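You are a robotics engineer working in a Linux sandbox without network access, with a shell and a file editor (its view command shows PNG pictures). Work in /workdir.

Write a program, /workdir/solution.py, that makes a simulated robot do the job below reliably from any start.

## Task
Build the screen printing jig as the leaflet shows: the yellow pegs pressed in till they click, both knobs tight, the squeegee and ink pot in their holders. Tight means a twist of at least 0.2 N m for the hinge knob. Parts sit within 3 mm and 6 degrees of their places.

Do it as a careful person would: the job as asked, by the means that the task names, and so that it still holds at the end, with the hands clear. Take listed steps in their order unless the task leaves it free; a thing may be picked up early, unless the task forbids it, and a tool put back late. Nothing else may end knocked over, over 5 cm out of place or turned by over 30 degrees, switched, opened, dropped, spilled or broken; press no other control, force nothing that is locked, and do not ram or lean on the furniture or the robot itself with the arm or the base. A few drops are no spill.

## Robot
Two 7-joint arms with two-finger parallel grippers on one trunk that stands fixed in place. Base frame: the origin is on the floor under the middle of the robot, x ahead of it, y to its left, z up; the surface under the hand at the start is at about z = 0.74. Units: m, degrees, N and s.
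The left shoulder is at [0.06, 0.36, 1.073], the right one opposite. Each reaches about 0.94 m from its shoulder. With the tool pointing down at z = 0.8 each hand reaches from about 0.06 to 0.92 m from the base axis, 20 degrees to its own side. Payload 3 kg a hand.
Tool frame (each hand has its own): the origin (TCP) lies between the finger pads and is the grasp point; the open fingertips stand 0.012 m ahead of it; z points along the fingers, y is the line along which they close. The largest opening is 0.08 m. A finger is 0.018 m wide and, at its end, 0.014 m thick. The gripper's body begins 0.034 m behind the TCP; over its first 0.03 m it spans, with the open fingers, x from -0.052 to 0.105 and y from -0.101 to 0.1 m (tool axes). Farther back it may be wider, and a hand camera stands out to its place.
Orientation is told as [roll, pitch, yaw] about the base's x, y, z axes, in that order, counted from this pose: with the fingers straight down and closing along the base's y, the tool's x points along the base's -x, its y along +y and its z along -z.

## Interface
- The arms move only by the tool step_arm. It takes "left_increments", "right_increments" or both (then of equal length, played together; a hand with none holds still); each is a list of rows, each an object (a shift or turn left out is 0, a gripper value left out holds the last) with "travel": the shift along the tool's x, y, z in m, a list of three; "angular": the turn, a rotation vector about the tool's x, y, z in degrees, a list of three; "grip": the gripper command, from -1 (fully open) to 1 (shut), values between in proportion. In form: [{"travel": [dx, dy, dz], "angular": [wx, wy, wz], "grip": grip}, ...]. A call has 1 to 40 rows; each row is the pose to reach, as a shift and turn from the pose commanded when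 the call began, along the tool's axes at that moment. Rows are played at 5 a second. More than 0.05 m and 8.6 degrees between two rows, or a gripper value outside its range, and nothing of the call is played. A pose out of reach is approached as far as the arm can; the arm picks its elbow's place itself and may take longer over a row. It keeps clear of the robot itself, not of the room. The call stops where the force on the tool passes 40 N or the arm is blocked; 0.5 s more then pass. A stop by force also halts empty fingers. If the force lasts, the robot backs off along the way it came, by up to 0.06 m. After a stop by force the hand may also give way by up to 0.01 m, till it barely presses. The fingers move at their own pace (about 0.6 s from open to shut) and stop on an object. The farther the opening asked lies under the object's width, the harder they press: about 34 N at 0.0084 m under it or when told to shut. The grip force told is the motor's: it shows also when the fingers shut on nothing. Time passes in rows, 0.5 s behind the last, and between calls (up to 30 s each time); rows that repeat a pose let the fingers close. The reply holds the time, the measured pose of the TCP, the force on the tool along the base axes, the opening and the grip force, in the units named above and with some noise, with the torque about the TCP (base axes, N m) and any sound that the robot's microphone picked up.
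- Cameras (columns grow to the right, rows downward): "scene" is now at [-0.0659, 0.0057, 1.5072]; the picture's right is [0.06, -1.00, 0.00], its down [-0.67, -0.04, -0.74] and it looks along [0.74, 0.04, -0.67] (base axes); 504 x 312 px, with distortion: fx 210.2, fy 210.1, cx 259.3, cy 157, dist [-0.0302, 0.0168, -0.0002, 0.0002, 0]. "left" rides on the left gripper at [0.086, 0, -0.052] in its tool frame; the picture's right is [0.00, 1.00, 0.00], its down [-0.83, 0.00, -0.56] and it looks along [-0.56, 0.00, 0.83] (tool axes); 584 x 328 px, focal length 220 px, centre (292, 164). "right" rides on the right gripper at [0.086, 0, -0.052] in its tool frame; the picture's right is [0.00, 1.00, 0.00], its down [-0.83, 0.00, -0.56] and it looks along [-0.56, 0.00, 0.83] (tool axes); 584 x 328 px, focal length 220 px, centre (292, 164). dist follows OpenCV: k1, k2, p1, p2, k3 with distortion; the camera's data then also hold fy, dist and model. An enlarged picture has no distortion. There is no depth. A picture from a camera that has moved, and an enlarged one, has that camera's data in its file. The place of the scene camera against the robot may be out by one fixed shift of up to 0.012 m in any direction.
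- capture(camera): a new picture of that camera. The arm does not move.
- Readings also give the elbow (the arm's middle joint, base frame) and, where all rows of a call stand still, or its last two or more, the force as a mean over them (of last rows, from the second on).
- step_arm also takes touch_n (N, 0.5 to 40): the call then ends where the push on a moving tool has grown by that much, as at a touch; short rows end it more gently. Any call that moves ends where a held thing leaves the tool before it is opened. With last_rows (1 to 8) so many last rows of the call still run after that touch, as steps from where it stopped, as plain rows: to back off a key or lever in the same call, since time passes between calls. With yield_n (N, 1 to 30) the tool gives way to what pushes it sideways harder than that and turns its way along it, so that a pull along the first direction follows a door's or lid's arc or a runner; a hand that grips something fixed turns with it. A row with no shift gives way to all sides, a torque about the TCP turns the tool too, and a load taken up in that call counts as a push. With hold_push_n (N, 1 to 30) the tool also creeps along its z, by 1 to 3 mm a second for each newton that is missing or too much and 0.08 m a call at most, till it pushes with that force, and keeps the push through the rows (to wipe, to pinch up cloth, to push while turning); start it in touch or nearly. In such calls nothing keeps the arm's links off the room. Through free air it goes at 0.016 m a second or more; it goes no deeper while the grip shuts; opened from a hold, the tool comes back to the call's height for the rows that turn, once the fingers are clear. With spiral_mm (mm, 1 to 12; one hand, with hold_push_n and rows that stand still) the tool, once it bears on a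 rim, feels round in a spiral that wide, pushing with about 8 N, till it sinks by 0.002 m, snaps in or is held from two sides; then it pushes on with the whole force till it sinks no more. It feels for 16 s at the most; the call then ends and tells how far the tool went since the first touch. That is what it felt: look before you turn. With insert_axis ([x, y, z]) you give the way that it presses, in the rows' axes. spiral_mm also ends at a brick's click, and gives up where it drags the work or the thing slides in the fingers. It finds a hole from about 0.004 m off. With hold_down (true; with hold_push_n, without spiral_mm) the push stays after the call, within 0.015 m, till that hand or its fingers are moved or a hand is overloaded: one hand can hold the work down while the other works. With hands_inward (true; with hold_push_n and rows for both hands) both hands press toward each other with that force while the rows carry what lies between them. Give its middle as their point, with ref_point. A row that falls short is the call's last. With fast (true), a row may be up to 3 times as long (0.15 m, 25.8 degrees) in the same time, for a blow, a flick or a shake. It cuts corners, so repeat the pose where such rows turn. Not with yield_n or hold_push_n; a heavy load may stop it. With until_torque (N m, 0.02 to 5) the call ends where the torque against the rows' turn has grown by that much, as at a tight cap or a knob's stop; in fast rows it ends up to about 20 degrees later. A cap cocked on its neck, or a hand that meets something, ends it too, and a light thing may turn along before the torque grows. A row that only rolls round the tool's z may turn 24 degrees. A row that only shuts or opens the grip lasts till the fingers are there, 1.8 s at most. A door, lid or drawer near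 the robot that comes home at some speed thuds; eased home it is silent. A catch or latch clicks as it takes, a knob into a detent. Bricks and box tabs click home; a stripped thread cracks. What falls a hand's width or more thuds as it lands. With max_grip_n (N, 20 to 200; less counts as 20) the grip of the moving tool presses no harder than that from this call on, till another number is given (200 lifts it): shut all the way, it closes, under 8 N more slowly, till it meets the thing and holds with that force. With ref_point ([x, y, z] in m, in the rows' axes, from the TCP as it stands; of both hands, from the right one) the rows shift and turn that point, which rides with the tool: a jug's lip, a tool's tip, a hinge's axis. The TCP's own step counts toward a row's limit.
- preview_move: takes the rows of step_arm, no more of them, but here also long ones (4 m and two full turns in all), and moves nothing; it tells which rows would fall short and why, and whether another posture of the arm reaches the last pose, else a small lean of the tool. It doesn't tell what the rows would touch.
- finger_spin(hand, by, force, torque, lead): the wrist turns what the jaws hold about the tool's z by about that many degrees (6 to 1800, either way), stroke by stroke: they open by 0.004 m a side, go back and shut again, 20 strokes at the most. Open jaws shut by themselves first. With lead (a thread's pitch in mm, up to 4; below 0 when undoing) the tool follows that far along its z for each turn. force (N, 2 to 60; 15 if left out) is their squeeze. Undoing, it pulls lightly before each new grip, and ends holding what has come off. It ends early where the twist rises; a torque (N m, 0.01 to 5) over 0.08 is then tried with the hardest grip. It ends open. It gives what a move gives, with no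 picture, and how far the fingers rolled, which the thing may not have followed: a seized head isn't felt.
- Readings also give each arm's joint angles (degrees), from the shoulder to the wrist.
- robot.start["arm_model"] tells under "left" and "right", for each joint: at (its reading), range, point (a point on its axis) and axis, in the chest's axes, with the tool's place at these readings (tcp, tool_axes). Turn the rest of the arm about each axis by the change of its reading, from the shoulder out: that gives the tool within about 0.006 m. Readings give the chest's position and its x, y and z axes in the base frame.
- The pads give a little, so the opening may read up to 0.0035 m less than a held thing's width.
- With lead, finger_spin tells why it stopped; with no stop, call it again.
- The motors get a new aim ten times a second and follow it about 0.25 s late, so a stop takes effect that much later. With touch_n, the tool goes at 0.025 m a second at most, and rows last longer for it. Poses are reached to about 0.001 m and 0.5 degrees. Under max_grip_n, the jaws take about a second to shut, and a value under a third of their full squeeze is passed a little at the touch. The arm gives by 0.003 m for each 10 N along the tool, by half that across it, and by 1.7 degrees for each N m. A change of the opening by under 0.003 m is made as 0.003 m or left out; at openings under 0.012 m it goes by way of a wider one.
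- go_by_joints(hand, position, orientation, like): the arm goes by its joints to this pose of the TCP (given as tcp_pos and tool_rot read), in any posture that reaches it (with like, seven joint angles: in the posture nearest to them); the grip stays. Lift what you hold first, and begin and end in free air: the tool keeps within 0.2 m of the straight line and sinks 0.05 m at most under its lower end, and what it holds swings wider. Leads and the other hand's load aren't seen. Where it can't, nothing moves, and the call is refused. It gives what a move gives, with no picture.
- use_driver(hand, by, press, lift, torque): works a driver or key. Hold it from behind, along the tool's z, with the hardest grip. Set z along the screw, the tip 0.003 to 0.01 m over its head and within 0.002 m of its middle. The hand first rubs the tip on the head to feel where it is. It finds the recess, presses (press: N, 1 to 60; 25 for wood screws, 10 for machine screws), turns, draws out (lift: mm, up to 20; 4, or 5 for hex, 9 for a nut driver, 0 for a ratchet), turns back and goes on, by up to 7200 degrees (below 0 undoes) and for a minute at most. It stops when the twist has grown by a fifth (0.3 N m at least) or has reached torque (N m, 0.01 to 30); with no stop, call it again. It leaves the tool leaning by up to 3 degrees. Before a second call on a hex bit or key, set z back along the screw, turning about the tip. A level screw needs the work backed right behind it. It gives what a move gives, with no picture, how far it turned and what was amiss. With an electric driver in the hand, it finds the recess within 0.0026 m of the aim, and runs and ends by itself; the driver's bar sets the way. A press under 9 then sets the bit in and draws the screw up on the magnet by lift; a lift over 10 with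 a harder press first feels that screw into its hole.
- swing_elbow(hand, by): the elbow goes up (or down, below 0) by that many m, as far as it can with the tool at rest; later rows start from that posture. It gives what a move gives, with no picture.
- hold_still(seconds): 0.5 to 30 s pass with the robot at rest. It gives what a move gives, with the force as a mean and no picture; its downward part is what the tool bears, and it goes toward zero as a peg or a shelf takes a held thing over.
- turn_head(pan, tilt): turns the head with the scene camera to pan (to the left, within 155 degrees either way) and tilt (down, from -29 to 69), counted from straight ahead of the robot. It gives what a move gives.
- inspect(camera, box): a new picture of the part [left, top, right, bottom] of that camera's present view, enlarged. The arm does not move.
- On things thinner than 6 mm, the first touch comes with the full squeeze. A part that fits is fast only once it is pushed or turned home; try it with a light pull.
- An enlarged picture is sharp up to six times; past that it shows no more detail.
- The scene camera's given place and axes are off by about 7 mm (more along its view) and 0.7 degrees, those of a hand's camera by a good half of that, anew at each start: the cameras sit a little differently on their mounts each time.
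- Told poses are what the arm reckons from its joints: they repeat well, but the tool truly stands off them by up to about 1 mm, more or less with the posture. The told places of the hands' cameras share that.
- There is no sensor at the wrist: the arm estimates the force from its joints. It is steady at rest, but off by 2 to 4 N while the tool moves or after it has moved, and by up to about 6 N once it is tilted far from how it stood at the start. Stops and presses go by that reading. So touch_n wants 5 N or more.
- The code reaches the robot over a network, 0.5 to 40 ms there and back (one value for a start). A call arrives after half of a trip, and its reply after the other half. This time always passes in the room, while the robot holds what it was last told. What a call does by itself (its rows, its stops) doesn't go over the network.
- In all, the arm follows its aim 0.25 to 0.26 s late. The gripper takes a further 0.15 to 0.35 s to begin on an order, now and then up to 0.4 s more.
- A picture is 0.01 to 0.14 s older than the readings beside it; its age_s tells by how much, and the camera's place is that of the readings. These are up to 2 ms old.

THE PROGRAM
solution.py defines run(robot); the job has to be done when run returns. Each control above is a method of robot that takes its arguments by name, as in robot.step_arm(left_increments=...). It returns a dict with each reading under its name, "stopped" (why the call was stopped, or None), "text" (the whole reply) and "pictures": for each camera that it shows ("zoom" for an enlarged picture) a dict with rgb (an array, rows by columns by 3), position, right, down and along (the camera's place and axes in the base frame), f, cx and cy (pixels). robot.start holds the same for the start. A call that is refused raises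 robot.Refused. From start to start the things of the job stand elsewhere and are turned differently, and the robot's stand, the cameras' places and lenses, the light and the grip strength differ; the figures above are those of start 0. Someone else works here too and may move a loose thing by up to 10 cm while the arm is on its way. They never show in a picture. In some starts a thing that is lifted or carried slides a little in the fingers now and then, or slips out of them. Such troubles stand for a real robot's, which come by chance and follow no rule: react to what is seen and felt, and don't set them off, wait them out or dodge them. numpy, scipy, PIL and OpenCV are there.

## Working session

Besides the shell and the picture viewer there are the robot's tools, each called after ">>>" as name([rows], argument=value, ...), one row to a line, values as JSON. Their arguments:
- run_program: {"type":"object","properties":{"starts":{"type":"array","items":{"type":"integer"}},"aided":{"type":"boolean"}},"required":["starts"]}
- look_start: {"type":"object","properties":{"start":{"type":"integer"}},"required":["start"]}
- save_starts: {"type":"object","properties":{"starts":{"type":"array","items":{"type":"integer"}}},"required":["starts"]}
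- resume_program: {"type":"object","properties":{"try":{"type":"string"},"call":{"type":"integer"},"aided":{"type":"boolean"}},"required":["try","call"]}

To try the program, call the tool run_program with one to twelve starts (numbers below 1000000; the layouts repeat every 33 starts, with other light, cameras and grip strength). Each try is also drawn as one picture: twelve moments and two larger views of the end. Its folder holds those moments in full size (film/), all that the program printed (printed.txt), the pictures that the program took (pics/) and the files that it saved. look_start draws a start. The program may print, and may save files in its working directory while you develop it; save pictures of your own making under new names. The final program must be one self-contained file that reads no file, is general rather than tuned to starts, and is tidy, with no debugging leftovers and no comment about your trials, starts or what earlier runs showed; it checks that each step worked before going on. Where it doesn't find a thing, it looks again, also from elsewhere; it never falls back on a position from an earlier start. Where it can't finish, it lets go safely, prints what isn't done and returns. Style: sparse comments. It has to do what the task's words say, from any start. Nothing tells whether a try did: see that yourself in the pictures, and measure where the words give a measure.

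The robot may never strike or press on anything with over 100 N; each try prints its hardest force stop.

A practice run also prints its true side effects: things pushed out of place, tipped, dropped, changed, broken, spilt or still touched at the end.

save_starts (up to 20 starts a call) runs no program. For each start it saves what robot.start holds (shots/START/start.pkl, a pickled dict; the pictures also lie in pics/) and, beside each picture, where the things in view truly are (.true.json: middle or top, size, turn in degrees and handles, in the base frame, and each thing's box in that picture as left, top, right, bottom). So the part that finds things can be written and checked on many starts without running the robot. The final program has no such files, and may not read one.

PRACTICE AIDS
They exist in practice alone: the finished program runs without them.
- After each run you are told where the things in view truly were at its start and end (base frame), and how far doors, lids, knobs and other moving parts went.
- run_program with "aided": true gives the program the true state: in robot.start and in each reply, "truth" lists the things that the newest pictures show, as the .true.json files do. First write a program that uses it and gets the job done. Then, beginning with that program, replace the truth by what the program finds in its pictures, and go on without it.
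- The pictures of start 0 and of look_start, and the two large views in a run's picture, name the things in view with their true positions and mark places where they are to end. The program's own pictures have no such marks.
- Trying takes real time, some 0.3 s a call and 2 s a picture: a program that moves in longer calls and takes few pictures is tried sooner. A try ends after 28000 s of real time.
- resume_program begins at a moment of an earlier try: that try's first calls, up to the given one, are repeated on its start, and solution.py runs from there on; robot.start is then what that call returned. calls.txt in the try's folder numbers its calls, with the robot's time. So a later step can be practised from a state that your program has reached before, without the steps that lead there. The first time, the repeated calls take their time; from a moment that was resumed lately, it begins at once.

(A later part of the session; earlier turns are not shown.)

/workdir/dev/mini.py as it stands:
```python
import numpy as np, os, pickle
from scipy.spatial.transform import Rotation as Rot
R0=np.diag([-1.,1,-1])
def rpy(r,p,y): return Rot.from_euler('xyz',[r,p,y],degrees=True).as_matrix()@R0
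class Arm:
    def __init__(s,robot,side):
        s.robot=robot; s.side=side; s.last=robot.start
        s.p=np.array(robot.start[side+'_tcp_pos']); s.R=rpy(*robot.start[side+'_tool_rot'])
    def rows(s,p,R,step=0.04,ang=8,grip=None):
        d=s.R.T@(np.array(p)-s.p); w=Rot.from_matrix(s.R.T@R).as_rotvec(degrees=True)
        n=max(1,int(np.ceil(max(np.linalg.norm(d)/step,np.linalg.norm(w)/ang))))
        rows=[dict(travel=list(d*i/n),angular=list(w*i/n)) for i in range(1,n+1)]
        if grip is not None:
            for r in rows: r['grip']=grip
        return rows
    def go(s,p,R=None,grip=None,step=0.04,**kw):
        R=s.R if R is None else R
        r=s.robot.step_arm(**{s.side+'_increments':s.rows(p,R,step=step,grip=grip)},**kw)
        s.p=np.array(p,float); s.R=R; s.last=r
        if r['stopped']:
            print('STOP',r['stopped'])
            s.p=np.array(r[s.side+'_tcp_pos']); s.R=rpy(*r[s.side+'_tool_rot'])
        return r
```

>>> run_program(starts=[0])

```text
start 0: the program ran to its end; ended at 3 s after 11 calls; force stops 0; side effects: none; picture: runs/003_start0/film.png
truly, at the start (base frame, m): printing jig base middle [0.732, 0.05, 0.771], turned -90.0 degrees; screen bumper middle [0.697, -0.305, 0.761], turned 44.0 degrees; tag platen middle [0.837, -0.389, 0.755], turned -44.0 degrees; hinge shim middle [0.667, 0.469, 0.758], turned 94.0 degrees; hinge block middle [0.632, 0.407, 0.759], turned -89.0 degrees; keeper plate middle [0.633, 0.354, 0.759], turned -89.0 degrees; hinge shim middle [0.627, -0.356, 0.752], turned 115.0 degrees; hinge block middle [0.629, -0.251, 0.759], turned -94.0 degrees; keeper plate middle [0.633, -0.198, 0.759], turned -94.0 degrees; tag screen middle [0.873, 0.39, 0.756], turned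 -173.0 degrees; tag squeegee middle [0.858, -0.257, 0.757], turned 60.0 degrees; sealed ink pot middle [0.635, 0.235, 0.77], turned -89.0 degrees; register peg middle [0.731, -0.144, 0.763], turned -94.0 degrees; register peg middle [0.691, -0.2, 0.755], turned -155.0 degrees; register peg middle [0.767, -0.225, 0.755], turned 49.0 degrees; hinge knob middle [0.634, 0.295, 0.757], turned -89.0 degrees
truly, at the end (base frame, m): printing jig base middle [0.732, 0.05, 0.771], turned -90.0 degrees; screen bumper middle [0.697, -0.305, 0.761], turned 44.0 degrees; tag platen middle [0.837, -0.389, 0.755], turned -44.0 degrees; hinge shim middle [0.667, 0.469, 0.758], turned 94.0 degrees; hinge block middle [0.632, 0.407, 0.759], turned -89.0 degrees; keeper plate middle [0.633, 0.354, 0.759], turned -89.0 degrees; hinge block middle [0.629, -0.251, 0.759], turned -94.0 degrees; keeper plate middle [0.633, -0.198, 0.759], turned -94.0 degrees; tag screen middle [0.873, 0.39, 0.756], turned -173.0 degrees; tag squeegee middle [0.858, -0.257, 0.757], turned 60.0 degrees; sealed ink pot middle [0.635, 0.235, 0.77], turned -89.0 degrees; register peg middle [0.731, -0.144, 0.763], turned -94.0 degrees; register peg middle [0.691, -0.2, 0.755], turned -155.0 degrees; register peg middle [0.767, -0.225, 0.755], turned 49.0 degrees; hinge knob middle [0.634, 0.295, 0.757], turned -89.0 degrees; hinge knob middle [0.662, -0.128, 0.757], turned -95.0 degrees
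/workdir/runs/003_start0 ['.link', 'solution.py', 'printed.txt', 'pics']
time_s: 2.4
left_tcp_pos: [0.486, 0.2754, 1.04]
left_tool_rot: [0.0, 0.0, 0.0]
left_ft_force: [2.3, -0.3, -0.4]
left_torque: [0.01, 0.36, -0.13]
left_grip_width: 0.0799
left_finger_force: 0.1
left_joint angles: [4.3, -17.5, 6.8, 142.2, 2.4, 55.2, 9.4]
left_elbow: [0.0431, 0.3519, 1.399]
right_tcp_pos: [0.7801, 0.0506, 0.9298]
right_tool_rot: [0.0, -34.9, 0.0]
right_ft_force: [-2.3, -0.1, -1.4]
right_torque: [-0.01, -0.18, -0.1]
right_grip_width: 0.0799
right_finger_force: 0.1
right_joint angles: [35.3, 48.6, -6.3, 76.1, -28.8, 28.2, 54.7]
right_elbow: [0.3031, -0.199, 1.2201]
right joints allow a turn about the tool's z of: [100.0, -280.0]
chest position: [0.0, 0.0002, 1.0729]
chest axes: [[1.0, 0.0002, 0.0], [-0.0002, 1.0, -0.0001], [0.0, 0.0001, 1.0]]
head pan, tilt: [3.3, 42.4]
dict_keys(['stopped', 'text', 'time_s', 'left_tcp_pos', 'left_tool_rot', 'left_ft_force', 'left_torque', 'left_grip_width', 'left_finger_force', 'left_joint angles', 'left_elbow', 'right_tcp_pos', 'right_tool_rot', 'right_ft_force', 'right_torque', 'right_grip_width', 'right_finger_force', 'right_joint angles', 'right_elbow', "right joints allow a turn about the tool's z of", 'chest position', 'chest axes', 'head pan, tilt', 'pictures']) dict_keys([])
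taken
dict_keys(['stopped', 'text', 'taken', 'pictures'])
```

```bash
cd /workdir; ls runs/003_start0/pics; cat > dev/mont.py <<'E'
import sys
from PIL import Image
out=sys.argv[1]; nc=int(sys.argv[2]); sc=float(sys.argv[3]); fs=sys.argv[4:]
ims=[Image.open(f).convert('RGB') for f in fs]
w=max(i.width for i in ims); h=max(i.height for i in ims)
rot = sc<0; sc=abs(sc)
w=int(w*sc);h=int(h*sc)
M=Image.new('RGB',(w*nc,h*((len(ims)+nc-1)//nc)))
for k,i in enumerate(ims):
    if rot: i=i.rotate(180)
    M.paste(i.resize((int(i.width*sc),int(i.height*sc)),Image.LANCZOS),((k%nc)*w,(k//nc)*h))
M.save(out)
E
python3 dev/mont.py /tmp/m.png 3 -1 $(ls -r runs/003_start0/pics/*zoom.png); python3 dev/mont.py /tmp/m2.png 1 -1.5 $(ls runs/003_start0/pics/*right.png | tail -1)
```

```text
000_left.json
000_left.png
000_right.json
000_right.png
000_scene.json
000_scene.png
002_right.json
002_right.png
003_zoom.json
003_zoom.png
004_zoom.json
004_zoom.png
005_zoom.json
005_zoom.png
006_zoom.json
006_zoom.png
007_zoom.json
007_zoom.png
008_zoom.json
008_zoom.png
009_zoom.json
009_zoom.png
010_zoom.json
010_zoom.png
011_zoom.json
011_zoom.png
```

View /tmp/m.png

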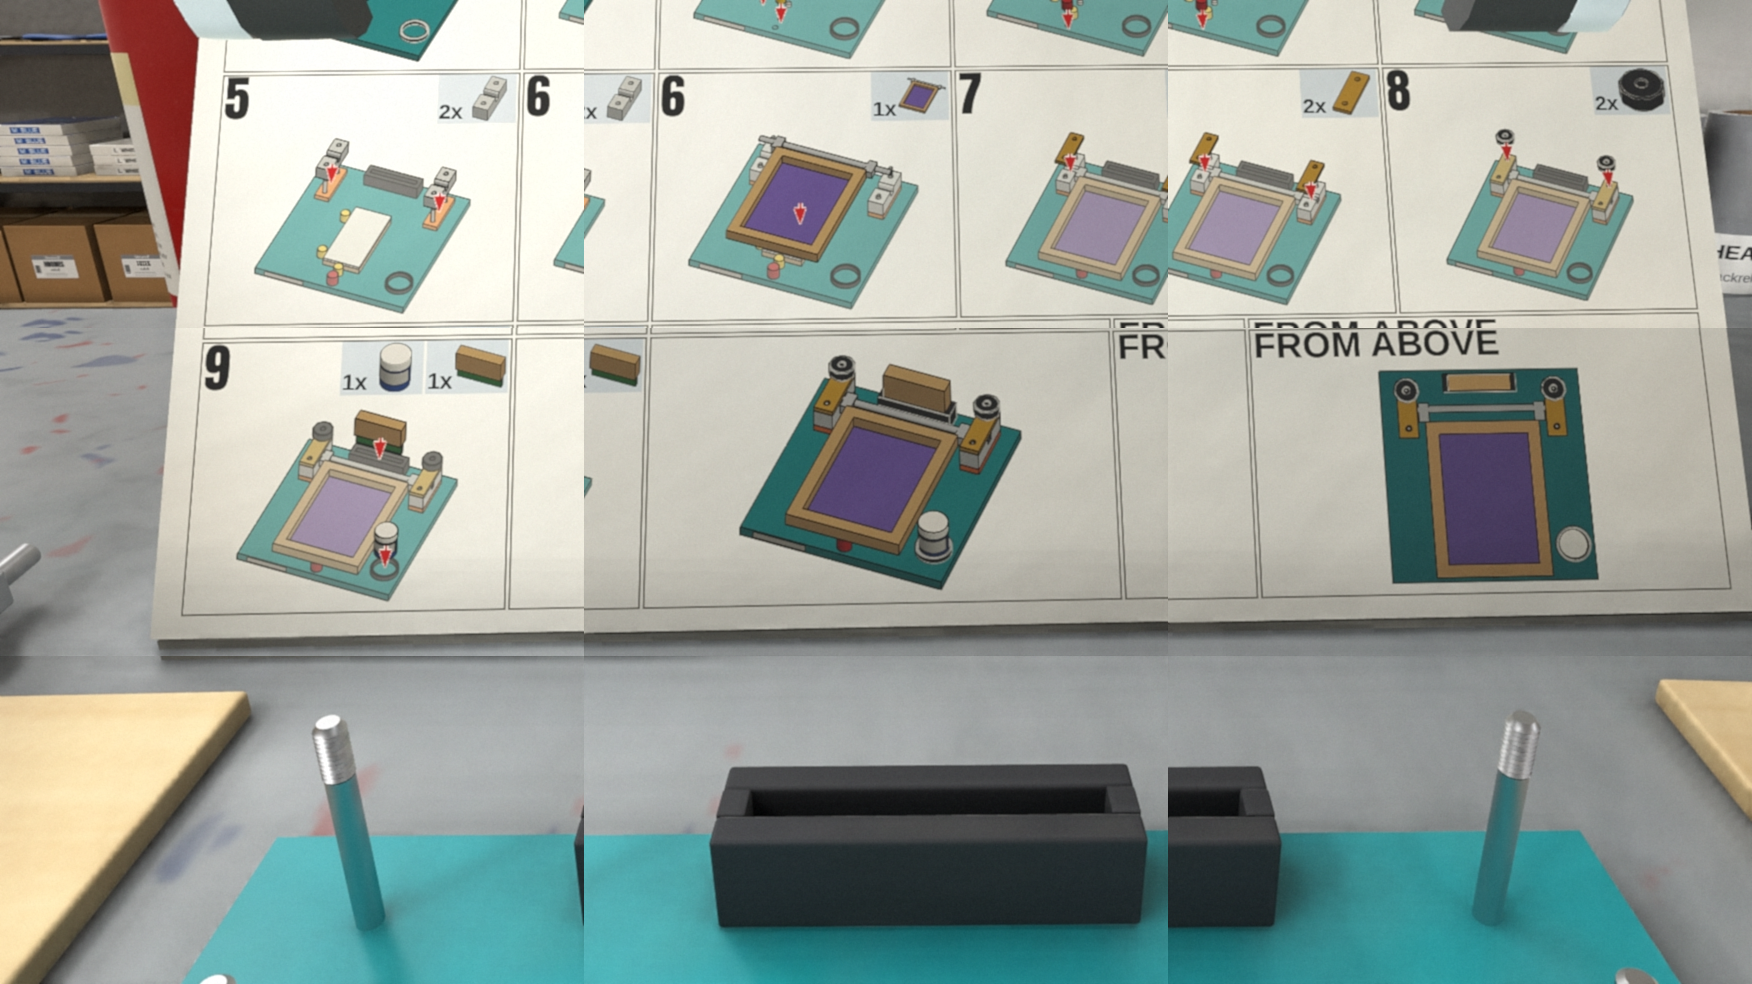

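View /tmp/m2.png

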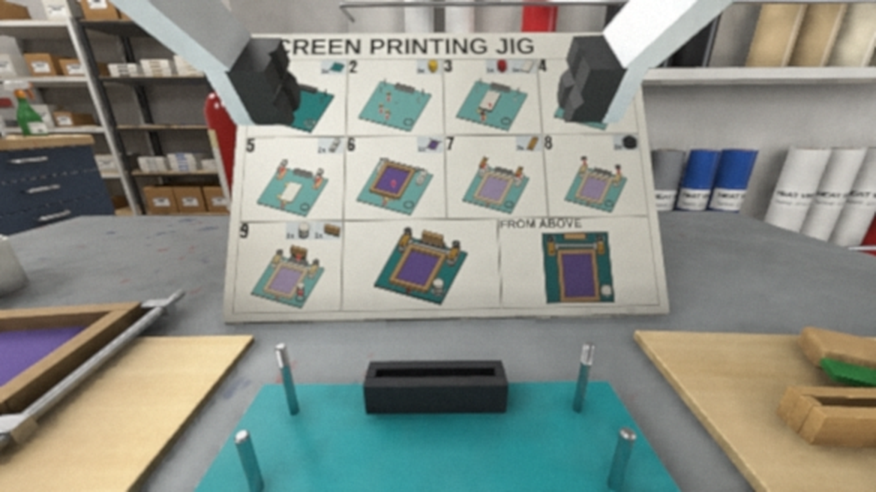

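```bash
cd /workdir; cat dev/mini.py - > solution.py <<'E'
def run(robot):
    a=Arm(robot,'right')
    r=a.go([0.80,0.05,1.03],rpy(0,-35,0))
    r=robot.capture(camera='right')
    for x in (150,225,300,375):
        robot.inspect(camera='right',box=[x-15,150,x+85,206])
    a.go([0.74,0.05,0.93],rpy(0,25,0))
    r=robot.capture(camera='right')
    robot.inspect(camera='right',box=[150,40,430,200])
    a.go([0.74,-0.25,0.93],rpy(0,25,0))
    r=robot.capture(camera='right')
    b=Arm(robot,'left')
    b.go([0.80,0.36,0.93],rpy(0,25,0))
    r=robot.capture(camera='left')
E
cat > /tmp/a.py <<'E'
import pickle,json,glob,collections
rows=collections.defaultdict(list)
for i in range(20):
    T={}
    for f in glob.glob(f'shots/{i}/pics/*.true.json'):
        for t in json.load(open(f))['things']:
            T[(t['name'],tuple(t['centre']))]=t
    b=[t for t in T.values() if 'base' in t['name']][0]
    for k in sorted(T):
        t=T[k]; rows[t['name']].append(f"{i}:({t['centre'][0]:.3f},{t['centre'][1]:.3f},{t['centre'][2]:.3f}) y{t['yaw']:.0f} t{t['tilt']}")
for k,v in rows.items(): print(k,len(v)); print(' | '.join(v))
E
python3 /tmp/a.py
```

```text
hinge block 40
0:(0.629,-0.251,0.759) y-94 t0 | 0:(0.632,0.407,0.759) y-89 t0 | 1:(0.638,-0.316,0.759) y-171 t0 | 1:(0.650,0.334,0.759) y-151 t0 | 2:(0.624,-0.425,0.759) y-158 t0 | 2:(0.661,0.163,0.759) y-174 t0 | 3:(0.632,0.249,0.759) y-91 t0 | 3:(0.638,-0.387,0.759) y-72 t0 | 4:(0.677,-0.448,0.759) y-90 t0 | 4:(0.728,0.236,0.759) y178 t0 | 5:(0.619,-0.342,0.759) y-92 t0 | 5:(0.625,0.311,0.759) y-91 t0 | 6:(0.677,-0.298,0.759) y-90 t0 | 6:(0.803,0.432,0.759) y61 t0 | 7:(0.672,-0.453,0.759) y-88 t0 | 7:(0.684,0.209,0.759) y-90 t0 | 8:(0.684,0.266,0.759) y-91 t0 | 8:(0.817,-0.544,0.758) y-28 t13 | 9:(0.631,-0.522,0.759) y124 t0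 | 9:(0.647,0.237,0.759) y149 t0 | 10:(0.627,-0.348,0.759) y-90 t0 | 10:(0.639,0.293,0.759) y-86 t0 | 11:(0.627,-0.348,0.759) y-90 t0 | 11:(0.627,0.307,0.759) y-90 t0 | 12:(0.627,-0.248,0.759) y-90 t0 | 12:(0.627,0.407,0.759) y-90 t0 | 13:(0.620,0.331,0.759) y-63 t0 | 13:(0.651,-0.317,0.759) y-107 t0 | 14:(0.623,0.250,0.759) y-90 t0 | 14:(0.627,-0.398,0.759) y-90 t0 | 15:(0.627,-0.248,0.759) y-90 t0 | 15:(0.677,0.271,0.759) y82 t0 | 16:(0.677,-0.398,0.759) y-90 t0 | 16:(0.677,0.257,0.759) y-90 t0 | 17:(0.627,-0.448,0.759) y-90 t0 | 17:(0.719,0.278,0.759) y-108 t0 | 18:(0.677,-0.348,0.759) y-90 t0 | 18:(0.687,0.306,0.759) y-90 t0 | 19:(0.631,0.200,0.759) y55 t0 | 19:(0.651,-0.360,0.759) y-144 t0
hinge knob 20
0:(0.634,0.295,0.757) y-89 t0 | 1:(0.734,0.107,0.757) y-175 t0 | 2:(0.703,0.159,0.757) y4 t0 | 3:(0.631,0.137,0.757) y-91 t0 | 4:(0.730,0.092,0.757) y-21 t0 | 5:(0.755,0.386,0.757) y-8 t0 | 6:(0.677,0.245,0.757) y-90 t0 | 7:(0.705,0.109,0.757) y-133 t0 | 8:(0.719,0.163,0.757) y93 t0 | 9:(0.695,0.071,0.757) y100 t0 | 10:(0.646,0.181,0.757) y-86 t0 | 11:(0.690,0.373,0.757) y96 t0 | 12:(0.684,0.219,0.757) y-92 t0 | 13:(0.669,0.188,0.757) y-110 t0 | 14:(0.699,0.200,0.757) y85 t0 | 15:(0.685,0.338,0.757) y75 t0 | 16:(0.714,0.158,0.757) y64 t0 | 17:(0.633,0.096,0.757) y-90 t0 | 18:(0.724,0.160,0.757) y23 t0 | 19:(0.774,0.111,0.757) y53 t0
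hinge shim 40
0:(0.627,-0.356,0.752) y115 t0 | 0:(0.667,0.469,0.758) y94 t11 | 1:(0.627,-0.401,0.760) y-90 t0 | 1:(0.727,0.370,0.752) y122 t0 | 2:(0.627,-0.351,0.760) y-90 t0 | 2:(0.662,0.422,0.759) y-86 t12 | 3:(0.627,-0.451,0.760) y-90 t0 | 3:(0.629,0.329,0.754) y-116 t25 | 4:(0.689,-0.593,0.751) y14 t13 | 4:(0.821,0.274,0.752) y99 t0 | 5:(0.624,-0.473,0.752) y-45 t0 | 5:(0.626,0.364,0.760) y-91 t0 | 6:(0.677,0.410,0.760) y-90 t0 | 6:(0.701,-0.389,0.752) y-72 t0 | 7:(0.674,-0.506,0.760) y-88 t0 | 7:(0.684,0.262,0.760) y-90 t0 | 8:(0.685,0.319,0.760) y-91 t0 | 8:(0.728,-0.533,0.752) y30 t0 | 9:(0.632,0.156,0.752) y119 t0 | 9:(0.771,-0.536,0.752) y1 t0 | 10:(0.627,-0.401,0.760) y-90 t0 | 10:(0.635,0.346,0.760) y-86 t0 | 11:(0.627,-0.401,0.760) y-90 t0 | 11:(0.627,0.360,0.760) y-90 t0 | 12:(0.627,0.460,0.760) y-90 t0 | 12:(0.653,-0.393,0.751) y-54 t16 | 13:(0.627,-0.392,0.760) y-93 t0 | 13:(0.655,0.385,0.752) y97 t0 | 14:(0.641,0.310,0.759) y89 t13 | 14:(0.693,-0.526,0.752) y7 t0 | 15:(0.628,-0.350,0.752) y79 t0 | 15:(0.631,0.384,0.756) y20 t12 | 16:(0.677,0.310,0.760) y-90 t0 | 16:(0.687,-0.529,0.752) y55 t0 | 17:(0.633,0.261,0.760) y-90 t0 | 17:(0.767,-0.327,0.752) y-131 t0 | 18:(0.671,-0.493,0.751) y159 t13 | 18:(0.690,0.374,0.756) y128 t8 | 19:(0.627,0.360,0.760) y-90 t0 | 19:(0.638,-0.445,0.752) y-65 t0
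keeper plate 40
0:(0.633,-0.198,0.759) y-94 t0 | 0:(0.633,0.354,0.759) y-89 t0 | 1:(0.640,0.214,0.756) y-131 t8 | 1:(0.653,-0.479,0.751) y98 t0 | 2:(0.627,-0.245,0.759) y-90 t0 | 2:(0.637,0.297,0.751) y0 t0 | 3:(0.631,0.196,0.759) y-91 t0 | 3:(0.682,-0.270,0.751) y-22 t0 | 4:(0.677,-0.395,0.759) y-90 t0 | 4:(0.695,0.175,0.751) y-91 t0 | 5:(0.621,-0.289,0.759) y-92 t0 | 5:(0.667,0.247,0.751) y-2 t0 | 6:(0.677,-0.245,0.759) y-90 t0 | 6:(0.677,0.304,0.759) y-90 t0 | 7:(0.684,0.156,0.759) y-90 t0 | 7:(0.738,-0.584,0.751) y25 t0 | 8:(0.683,0.213,0.759) y-91 t0 | 8:(0.727,-0.263,0.751) y-12 t0 | 9:(0.652,-0.284,0.751) y-6 t0 | 9:(0.751,0.335,0.751) y96 t0 | 10:(0.626,-0.479,0.751) y101 t0 | 10:(0.642,0.240,0.759) y-86 t0 | 11:(0.621,0.229,0.756) y-144 t9 | 11:(0.750,-0.212,0.751) y-139 t0 | 12:(0.624,-0.111,0.751) y-138 t0 | 12:(0.668,0.308,0.751) y171 t0 | 13:(0.627,-0.227,0.751) y173 t0 | 13:(0.694,0.114,0.751) y78 t0 | 14:(0.623,0.197,0.759) y-90 t0 | 14:(0.630,-0.488,0.751) y-157 t0 | 15:(0.627,-0.195,0.759) y-90 t0 | 15:(0.774,0.210,0.751) y-83 t0 | 16:(0.677,-0.345,0.759) y-90 t0 | 16:(0.677,0.204,0.759) y-90 t0 | 17:(0.627,-0.395,0.759) y-90 t0 | 17:(0.633,0.155,0.759) y-90 t0 | 18:(0.677,-0.295,0.759) y-90 t0 | 18:(0.687,0.253,0.759) y-90 t0 | 19:(0.621,-0.270,0.755) y98 t25 | 19:(0.627,0.254,0.759) y-90 t0
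printing jig base 20
0:(0.732,0.050,0.771) y-90 t0 | 1:(0.732,-0.050,0.771) y-90 t0 | 2:(0.732,0.000,0.771) y-90 t0 | 3:(0.732,-0.100,0.771) y-90 t0 | 4:(0.782,-0.150,0.771) y-90 t0 | 5:(0.732,-0.050,0.771) y-90 t0 | 6:(0.771,-0.010,0.771) y-2 t0 | 7:(0.782,-0.150,0.771) y-90 t0 | 8:(0.782,-0.100,0.771) y-90 t0 | 9:(0.732,-0.100,0.771) y-90 t0 | 10:(0.732,-0.050,0.771) y-90 t0 | 11:(0.732,-0.050,0.771) y-90 t0 | 12:(0.732,0.050,0.771) y-90 t0 | 13:(0.732,-0.050,0.771) y-90 t0 | 14:(0.732,-0.100,0.771) y-90 t0 | 15:(0.732,0.050,0.771) y-90 t0 | 16:(0.782,-0.100,0.771) y-90 t0 | 17:(0.732,-0.150,0.771) y-90 t0 | 18:(0.782,-0.050,0.771) y-90 t0 | 19:(0.732,-0.050,0.771) y-90 t0
register peg 60
0:(0.691,-0.200,0.755) y-155 t90 | 0:(0.731,-0.144,0.763) y-94 t0 | 0:(0.767,-0.225,0.755) y49 t90 | 1:(0.660,-0.256,0.755) y90 t90 | 1:(0.722,-0.235,0.763) y-90 t0 | 1:(0.759,-0.382,0.755) y-23 t90 | 2:(0.667,-0.315,0.755) y-54 t90 | 2:(0.722,-0.285,0.763) y-90 t0 | 2:(0.722,-0.185,0.763) y-90 t0 | 3:(0.689,-0.481,0.755) y-115 t90 | 3:(0.695,-0.407,0.755) y-169 t90 | 3:(0.760,-0.266,0.755) y24 t90 | 4:(0.735,-0.388,0.755) y54 t90 | 4:(0.772,-0.335,0.763) y-90 t0 | 4:(0.813,-0.400,0.755) y178 t90 | 5:(0.678,-0.306,0.755) y40 t90 | 5:(0.697,-0.237,0.755) y-21 t90 | 5:(0.714,-0.333,0.763) y-92 t0 | 6:(0.772,-0.235,0.763) y-90 t0 | 6:(0.808,-0.194,0.755) y-127 t90 | 6:(0.814,-0.270,0.755) y57 t90 | 7:(0.723,-0.338,0.755) y-42 t90 | 7:(0.774,-0.526,0.755) y15 t90 | 7:(0.812,-0.522,0.755) y-27 t90 | 8:(0.729,-0.372,0.755) y-121 t90 | 8:(0.772,-0.385,0.763) y-90 t0 | 8:(0.799,-0.290,0.755) y-90 t90 | 9:(0.703,-0.471,0.755) y41 t90 | 9:(0.751,-0.282,0.755) y-61 t90 | 9:(0.765,-0.327,0.755) y30 t90 | 10:(0.688,-0.251,0.755) y128 t90 | 10:(0.743,-0.317,0.755) y96 t90 | 10:(0.752,-0.216,0.755)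 y46 t90 | 11:(0.620,-0.439,0.755) y-96 t90 | 11:(0.680,-0.390,0.755) y-140 t90 | 11:(0.722,-0.335,0.763) y-90 t0 | 12:(0.687,-0.168,0.755) y-52 t90 | 12:(0.752,-0.213,0.755) y-49 t90 | 12:(0.763,-0.124,0.755) y151 t90 | 13:(0.696,-0.443,0.755) y93 t90 | 13:(0.748,-0.386,0.755) y-50 t90 | 13:(0.767,-0.235,0.755) y86 t90 | 14:(0.695,-0.260,0.755) y-2 t90 | 14:(0.697,-0.334,0.755) y-156 t90 | 14:(0.722,-0.385,0.763) y-90 t0 | 15:(0.682,-0.225,0.755) y6 t90 | 15:(0.748,-0.388,0.755) y-171 t90 | 15:(0.755,-0.255,0.755) y94 t90 | 16:(0.707,-0.418,0.755) y78 t90 | 16:(0.751,-0.469,0.755) y-116 t90 | 16:(0.776,-0.522,0.755) y164 t90 | 17:(0.637,-0.570,0.755) y-22 t90 | 17:(0.693,-0.479,0.755) y-36 t90 | 17:(0.735,-0.521,0.755) y-170 t90 | 18:(0.733,-0.467,0.755) y120 t90 | 18:(0.746,-0.211,0.755) y158 t90 | 18:(0.816,-0.312,0.755) y-38 t90 | 19:(0.679,-0.239,0.755) y-30 t90 | 19:(0.769,-0.262,0.755) y49 t90 | 19:(0.772,-0.333,0.755) y-156 t90
screen bumper 20
0:(0.697,-0.305,0.761) y44 t0 | 1:(0.733,-0.422,0.761) y57 t0 | 2:(0.732,-0.371,0.761) y93 t0 | 3:(0.753,-0.421,0.761) y-37 t0 | 4:(0.793,-0.435,0.761) y71 t0 | 5:(0.723,-0.421,0.756) y-2 t90 | 6:(0.749,-0.318,0.761) y-4 t0 | 7:(0.804,-0.413,0.761) y-29 t0 | 8:(0.746,-0.432,0.761) y-173 t0 | 9:(0.691,-0.415,0.761) y-103 t0 | 10:(0.743,-0.394,0.761) y96 t0 | 11:(0.764,-0.307,0.761) y-55 t0 | 12:(0.722,-0.285,0.764) y-90 t0 | 13:(0.767,-0.344,0.761) y47 t0 | 14:(0.712,-0.461,0.761) y-124 t0 | 15:(0.722,-0.285,0.764) y-90 t0 | 16:(0.749,-0.427,0.761) y-61 t0 | 17:(0.696,-0.522,0.761) y2 t0 | 18:(0.788,-0.416,0.761) y-169 t0 | 19:(0.740,-0.399,0.763) y57 t8
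sealed ink pot 20
0:(0.635,0.235,0.770) y-89 t0 | 1:(0.648,0.124,0.770) y-89 t0 | 2:(0.742,0.430,0.770) y72 t0 | 3:(0.645,0.070,0.770) y-173 t0 | 4:(0.695,0.026,0.770) y-88 t0 | 5:(0.624,0.115,0.770) y-100 t0 | 6:(0.680,0.160,0.770) y52 t0 | 7:(0.681,0.012,0.770) y127 t0 | 8:(0.713,0.094,0.770) y13 t0 | 9:(0.627,0.085,0.770) y-90 t0 | 10:(0.682,0.109,0.770) y179 t0 | 11:(0.627,0.135,0.770) y-90 t0 | 12:(0.621,0.264,0.770) y6 t0 | 13:(0.627,0.135,0.770) y-90 t0 | 14:(0.717,0.094,0.770) y-126 t0 | 15:(0.641,0.214,0.770) y32 t0 | 16:(0.684,0.069,0.770) y-51 t0 | 17:(0.646,0.012,0.770) y48 t0 | 18:(0.810,0.111,0.770) y-106 t0 | 19:(0.639,0.126,0.770) y89 t0
tag platen 20
0:(0.837,-0.389,0.755) y-44 t0 | 1:(0.860,-0.403,0.755) y10 t0 | 2:(0.795,-0.434,0.755) y100 t0 | 3:(0.816,-0.527,0.755) y-122 t0 | 4:(0.895,-0.580,0.755) y124 t0 | 5:(0.819,-0.493,0.755) y-119 t9 | 6:(0.838,-0.429,0.755) y-154 t0 | 7:(0.853,-0.591,0.755) y93 t16 | 8:(0.867,-0.443,0.755) y62 t0 | 9:(0.825,-0.456,0.755) y93 t0 | 10:(0.878,-0.477,0.755) y-98 t0 | 11:(0.803,-0.372,0.755) y-90 t0 | 12:(0.879,-0.322,0.755) y44 t0 | 13:(0.842,-0.397,0.755) y161 t0 | 14:(0.845,-0.513,0.755) y-124 t0 | 15:(0.840,-0.283,0.755) y-114 t0 | 16:(0.868,-0.433,0.755) y-111 t0 | 17:(0.875,-0.482,0.755) y-130 t0 | 18:(0.880,-0.425,0.755) y146 t0 | 19:(0.877,-0.466,0.755) y39 t0
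tag screen 20
0:(0.873,0.390,0.756) y-173 t0 | 1:(0.820,0.237,0.756) y-89 t0 | 2:(0.801,0.295,0.756) y-90 t0 | 3:(0.805,0.185,0.756) y-91 t0 | 4:(0.865,0.140,0.756) y-88 t0 | 5:(0.797,0.246,0.756) y-91 t0 | 6:(0.851,0.295,0.756) y-90 t0 | 7:(0.853,0.127,0.756) y-90 t0 | 8:(0.856,0.200,0.756) y-91 t0 | 9:(0.801,0.195,0.756) y-90 t0 | 10:(0.816,0.243,0.756) y-86 t0 | 11:(0.796,0.240,0.756) y93 t0 | 12:(0.821,0.378,0.756) y-17 t0 | 13:(0.801,0.245,0.756) y-90 t0 | 14:(0.838,0.241,0.756) y-3 t0 | 15:(0.826,0.338,0.756) y-88 t0 | 16:(0.892,0.227,0.756) y-88 t0 | 17:(0.810,0.107,0.756) y-73 t0 | 18:(0.860,0.243,0.756) y-90 t0 | 19:(0.860,0.283,0.756) y-85 t0
tag squeegee 20
0:(0.858,-0.257,0.757) y60 t90 | 1:(0.806,-0.203,0.759) y-151 t76 | 2:(0.797,-0.173,0.775) y-170 t0 | 3:(0.869,-0.390,0.757) y-65 t90 | 4:(0.885,-0.470,0.757) y56 t90 | 5:(0.755,-0.337,0.761) y76 t73 | 6:(0.890,-0.324,0.775) y-19 t0 | 7:(0.918,-0.440,0.775) y111 t0 | 8:(0.874,-0.265,0.775) y-179 t0 | 9:(0.868,-0.324,0.775) y-160 t0 | 10:(0.869,-0.316,0.775) y-15 t0 | 11:(0.876,-0.530,0.750) y32 t92 | 12:(0.812,-0.185,0.777) y-90 t0 | 13:(0.866,-0.283,0.757) y87 t90 | 14:(0.866,-0.330,0.775) y92 t0 | 15:(0.871,-0.163,0.775) y174 t0 | 16:(0.862,-0.335,0.777) y-90 t0 | 17:(0.777,-0.445,0.775) y-114 t0 | 18:(0.915,-0.277,0.775) y-159 t0 | 19:(0.858,-0.313,0.775) y-63 t0
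```

>>> run_program(starts=[0])

```text
start 0: the program ran to its end; ended at 11 s after 13 calls; force stops 0; side effects: none; picture: runs/004_start0/film.png
truly, at the start (base frame, m): printing jig base middle [0.732, 0.05, 0.771], turned -90.0 degrees; screen bumper middle [0.697, -0.305, 0.761], turned 44.0 degrees; tag platen middle [0.837, -0.389, 0.755], turned -44.0 degrees; hinge shim middle [0.667, 0.469, 0.758], turned 94.0 degrees; hinge block middle [0.632, 0.407, 0.759], turned -89.0 degrees; keeper plate middle [0.633, 0.354, 0.759], turned -89.0 degrees; hinge shim middle [0.627, -0.356, 0.752], turned 115.0 degrees; hinge block middle [0.629, -0.251, 0.759], turned -94.0 degrees; keeper plate middle [0.633, -0.198, 0.759], turned -94.0 degrees; tag screen middle [0.873, 0.39, 0.756], turned -173.0 degrees; tag squeegee middle [0.858, -0.257, 0.757], turned 60.0 degrees; sealed ink pot middle [0.635, 0.235, 0.77], turned -89.0 degrees; register peg middle [0.731, -0.144, 0.763], turned -94.0 degrees; register peg middle [0.691, -0.2, 0.755], turned -155.0 degrees; register peg middle [0.767, -0.225, 0.755], turned 49.0 degrees; hinge knob middle [0.634, 0.295, 0.757], turned -89.0 degrees
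truly, at the end (base frame, m): printing jig base middle [0.732, 0.05, 0.771], turned -90.0 degrees; screen bumper middle [0.697, -0.305, 0.761], turned 44.0 degrees; tag platen middle [0.837, -0.389, 0.755], turned -44.0 degrees; hinge shim middle [0.667, 0.469, 0.758], turned 94.0 degrees; hinge block middle [0.632, 0.407, 0.759], turned -89.0 degrees; keeper plate middle [0.633, 0.354, 0.759], turned -89.0 degrees; hinge shim middle [0.627, -0.356, 0.752], turned 115.0 degrees; hinge block middle [0.629, -0.251, 0.759], turned -94.0 degrees; keeper plate middle [0.633, -0.198, 0.759], turned -94.0 degrees; tag screen middle [0.873, 0.39, 0.756], turned -173.0 degrees; tag squeegee middle [0.858, -0.257, 0.757], turned 60.0 degrees; sealed ink pot middle [0.635, 0.235, 0.77], turned -89.0 degrees; register peg middle [0.731, -0.144, 0.763], turned -94.0 degrees; register peg middle [0.767, -0.225, 0.755], turned 49.0 degrees; hinge knob middle [0.634, 0.295, 0.757], turned -89.0 degrees; hinge knob middle [0.662, -0.128, 0.757], turned -95.0 degrees
```

```bash
cd /workdir; P=runs/004_start0/pics; ls $P/*.png; python3 dev/mont.py /tmp/m.png 2 -1.3 $P/006_zoom.png $P/005_zoom.png $P/004_zoom.png $P/003_zoom.png;  python3 dev/mont.py /tmp/m2.png 2 -1.5 $P/008_right.png $P/009_zoom.png $P/011_right.png $P/013_left.png
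```

```text
runs/004_start0/pics/000_left.png
runs/004_start0/pics/000_right.png
runs/004_start0/pics/000_scene.png
runs/004_start0/pics/002_right.png
runs/004_start0/pics/003_zoom.png
runs/004_start0/pics/004_zoom.png
runs/004_start0/pics/005_zoom.png
runs/004_start0/pics/006_zoom.png
runs/004_start0/pics/009_right.png
runs/004_start0/pics/010_zoom.png
runs/004_start0/pics/012_right.png
runs/004_start0/pics/015_left.pngTraceback (most recent call last):
  File "/workdir/dev/mont.py", line 4, in <module>
    ims=[Image.open(f).convert('RGB') for f in fs]
         ~~~~~~~~~~^^^
    fp = builtins.open(filename, "rb")
FileNotFoundError: [Errno 2] No such file or directory: 'runs/004_start0/pics/008_right.png'
```

View /tmp/m.png

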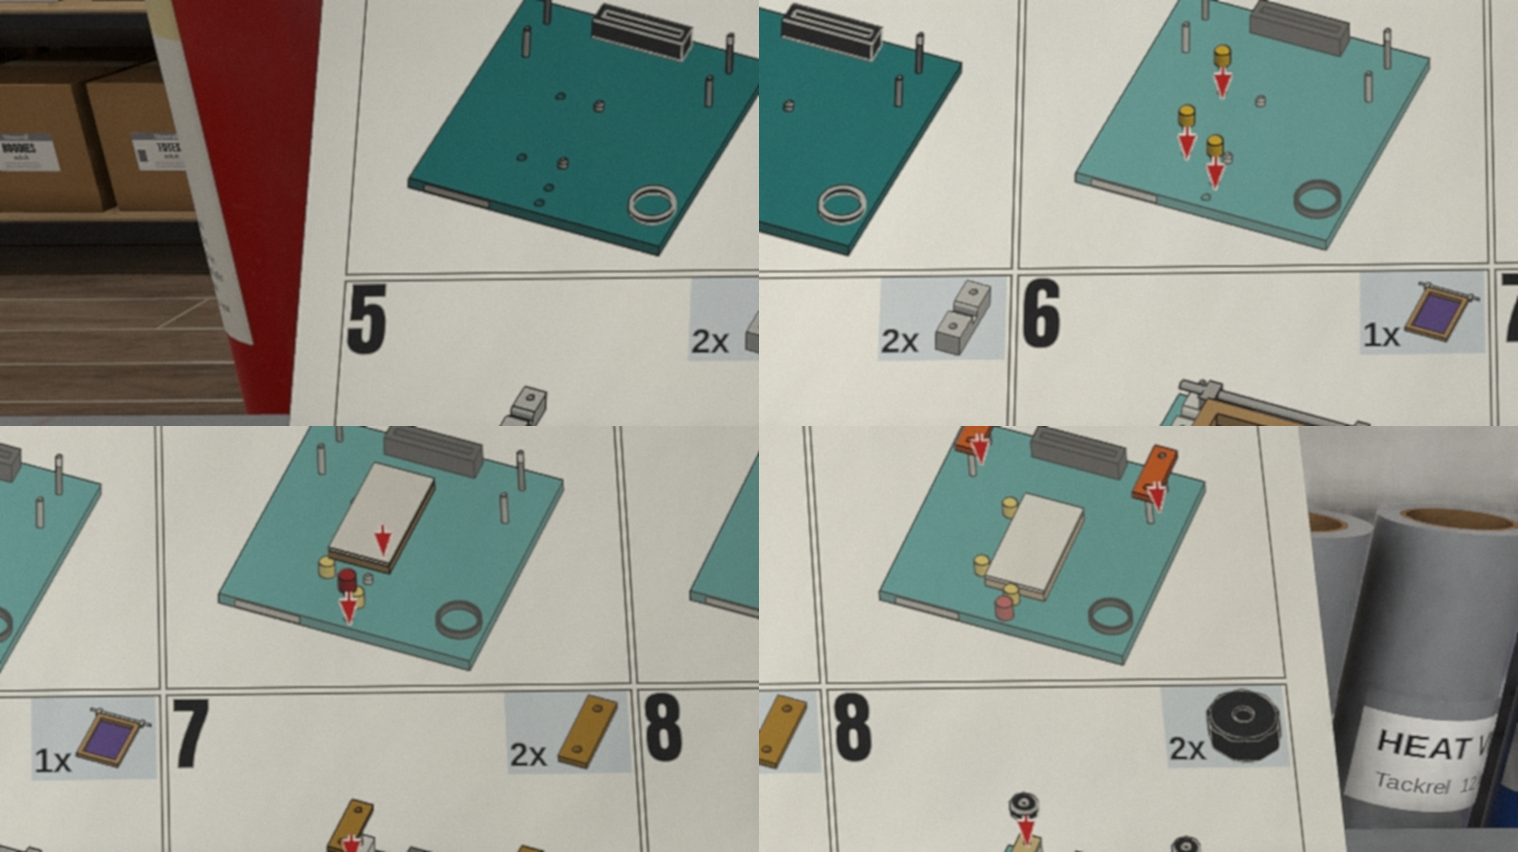

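View /tmp/m2.png

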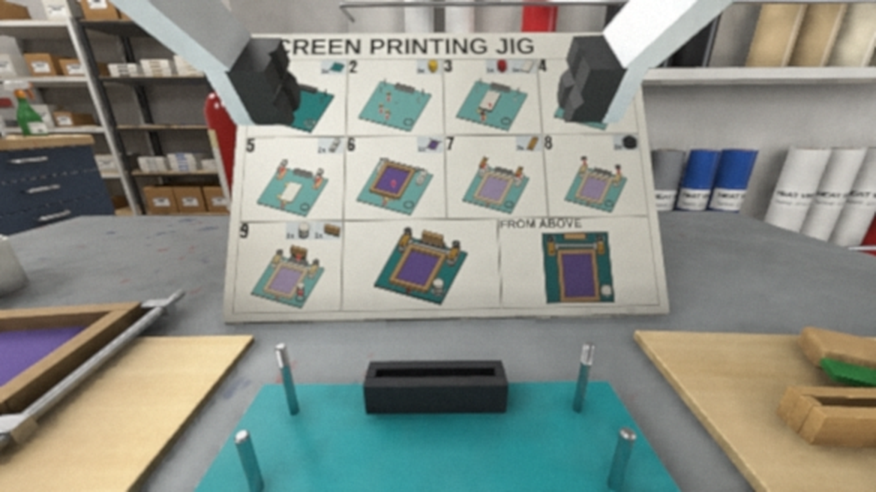

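```bash
cd /workdir; P=runs/004_start0/pics;  python3 dev/mont.py /tmp/m2.png 2 -1.5 $P/009_right.png $P/010_zoom.png $P/012_right.png $P/015_left.png; python3 dev/mont.py /tmp/m.png 4 -0.8 $(for i in 1 2 3 4 5 6 7 8 9 10 11 12 13 14 15 16 17 18 19; do echo shots/$i/pics/000_right.png; done)
```

```text
(no output)
```

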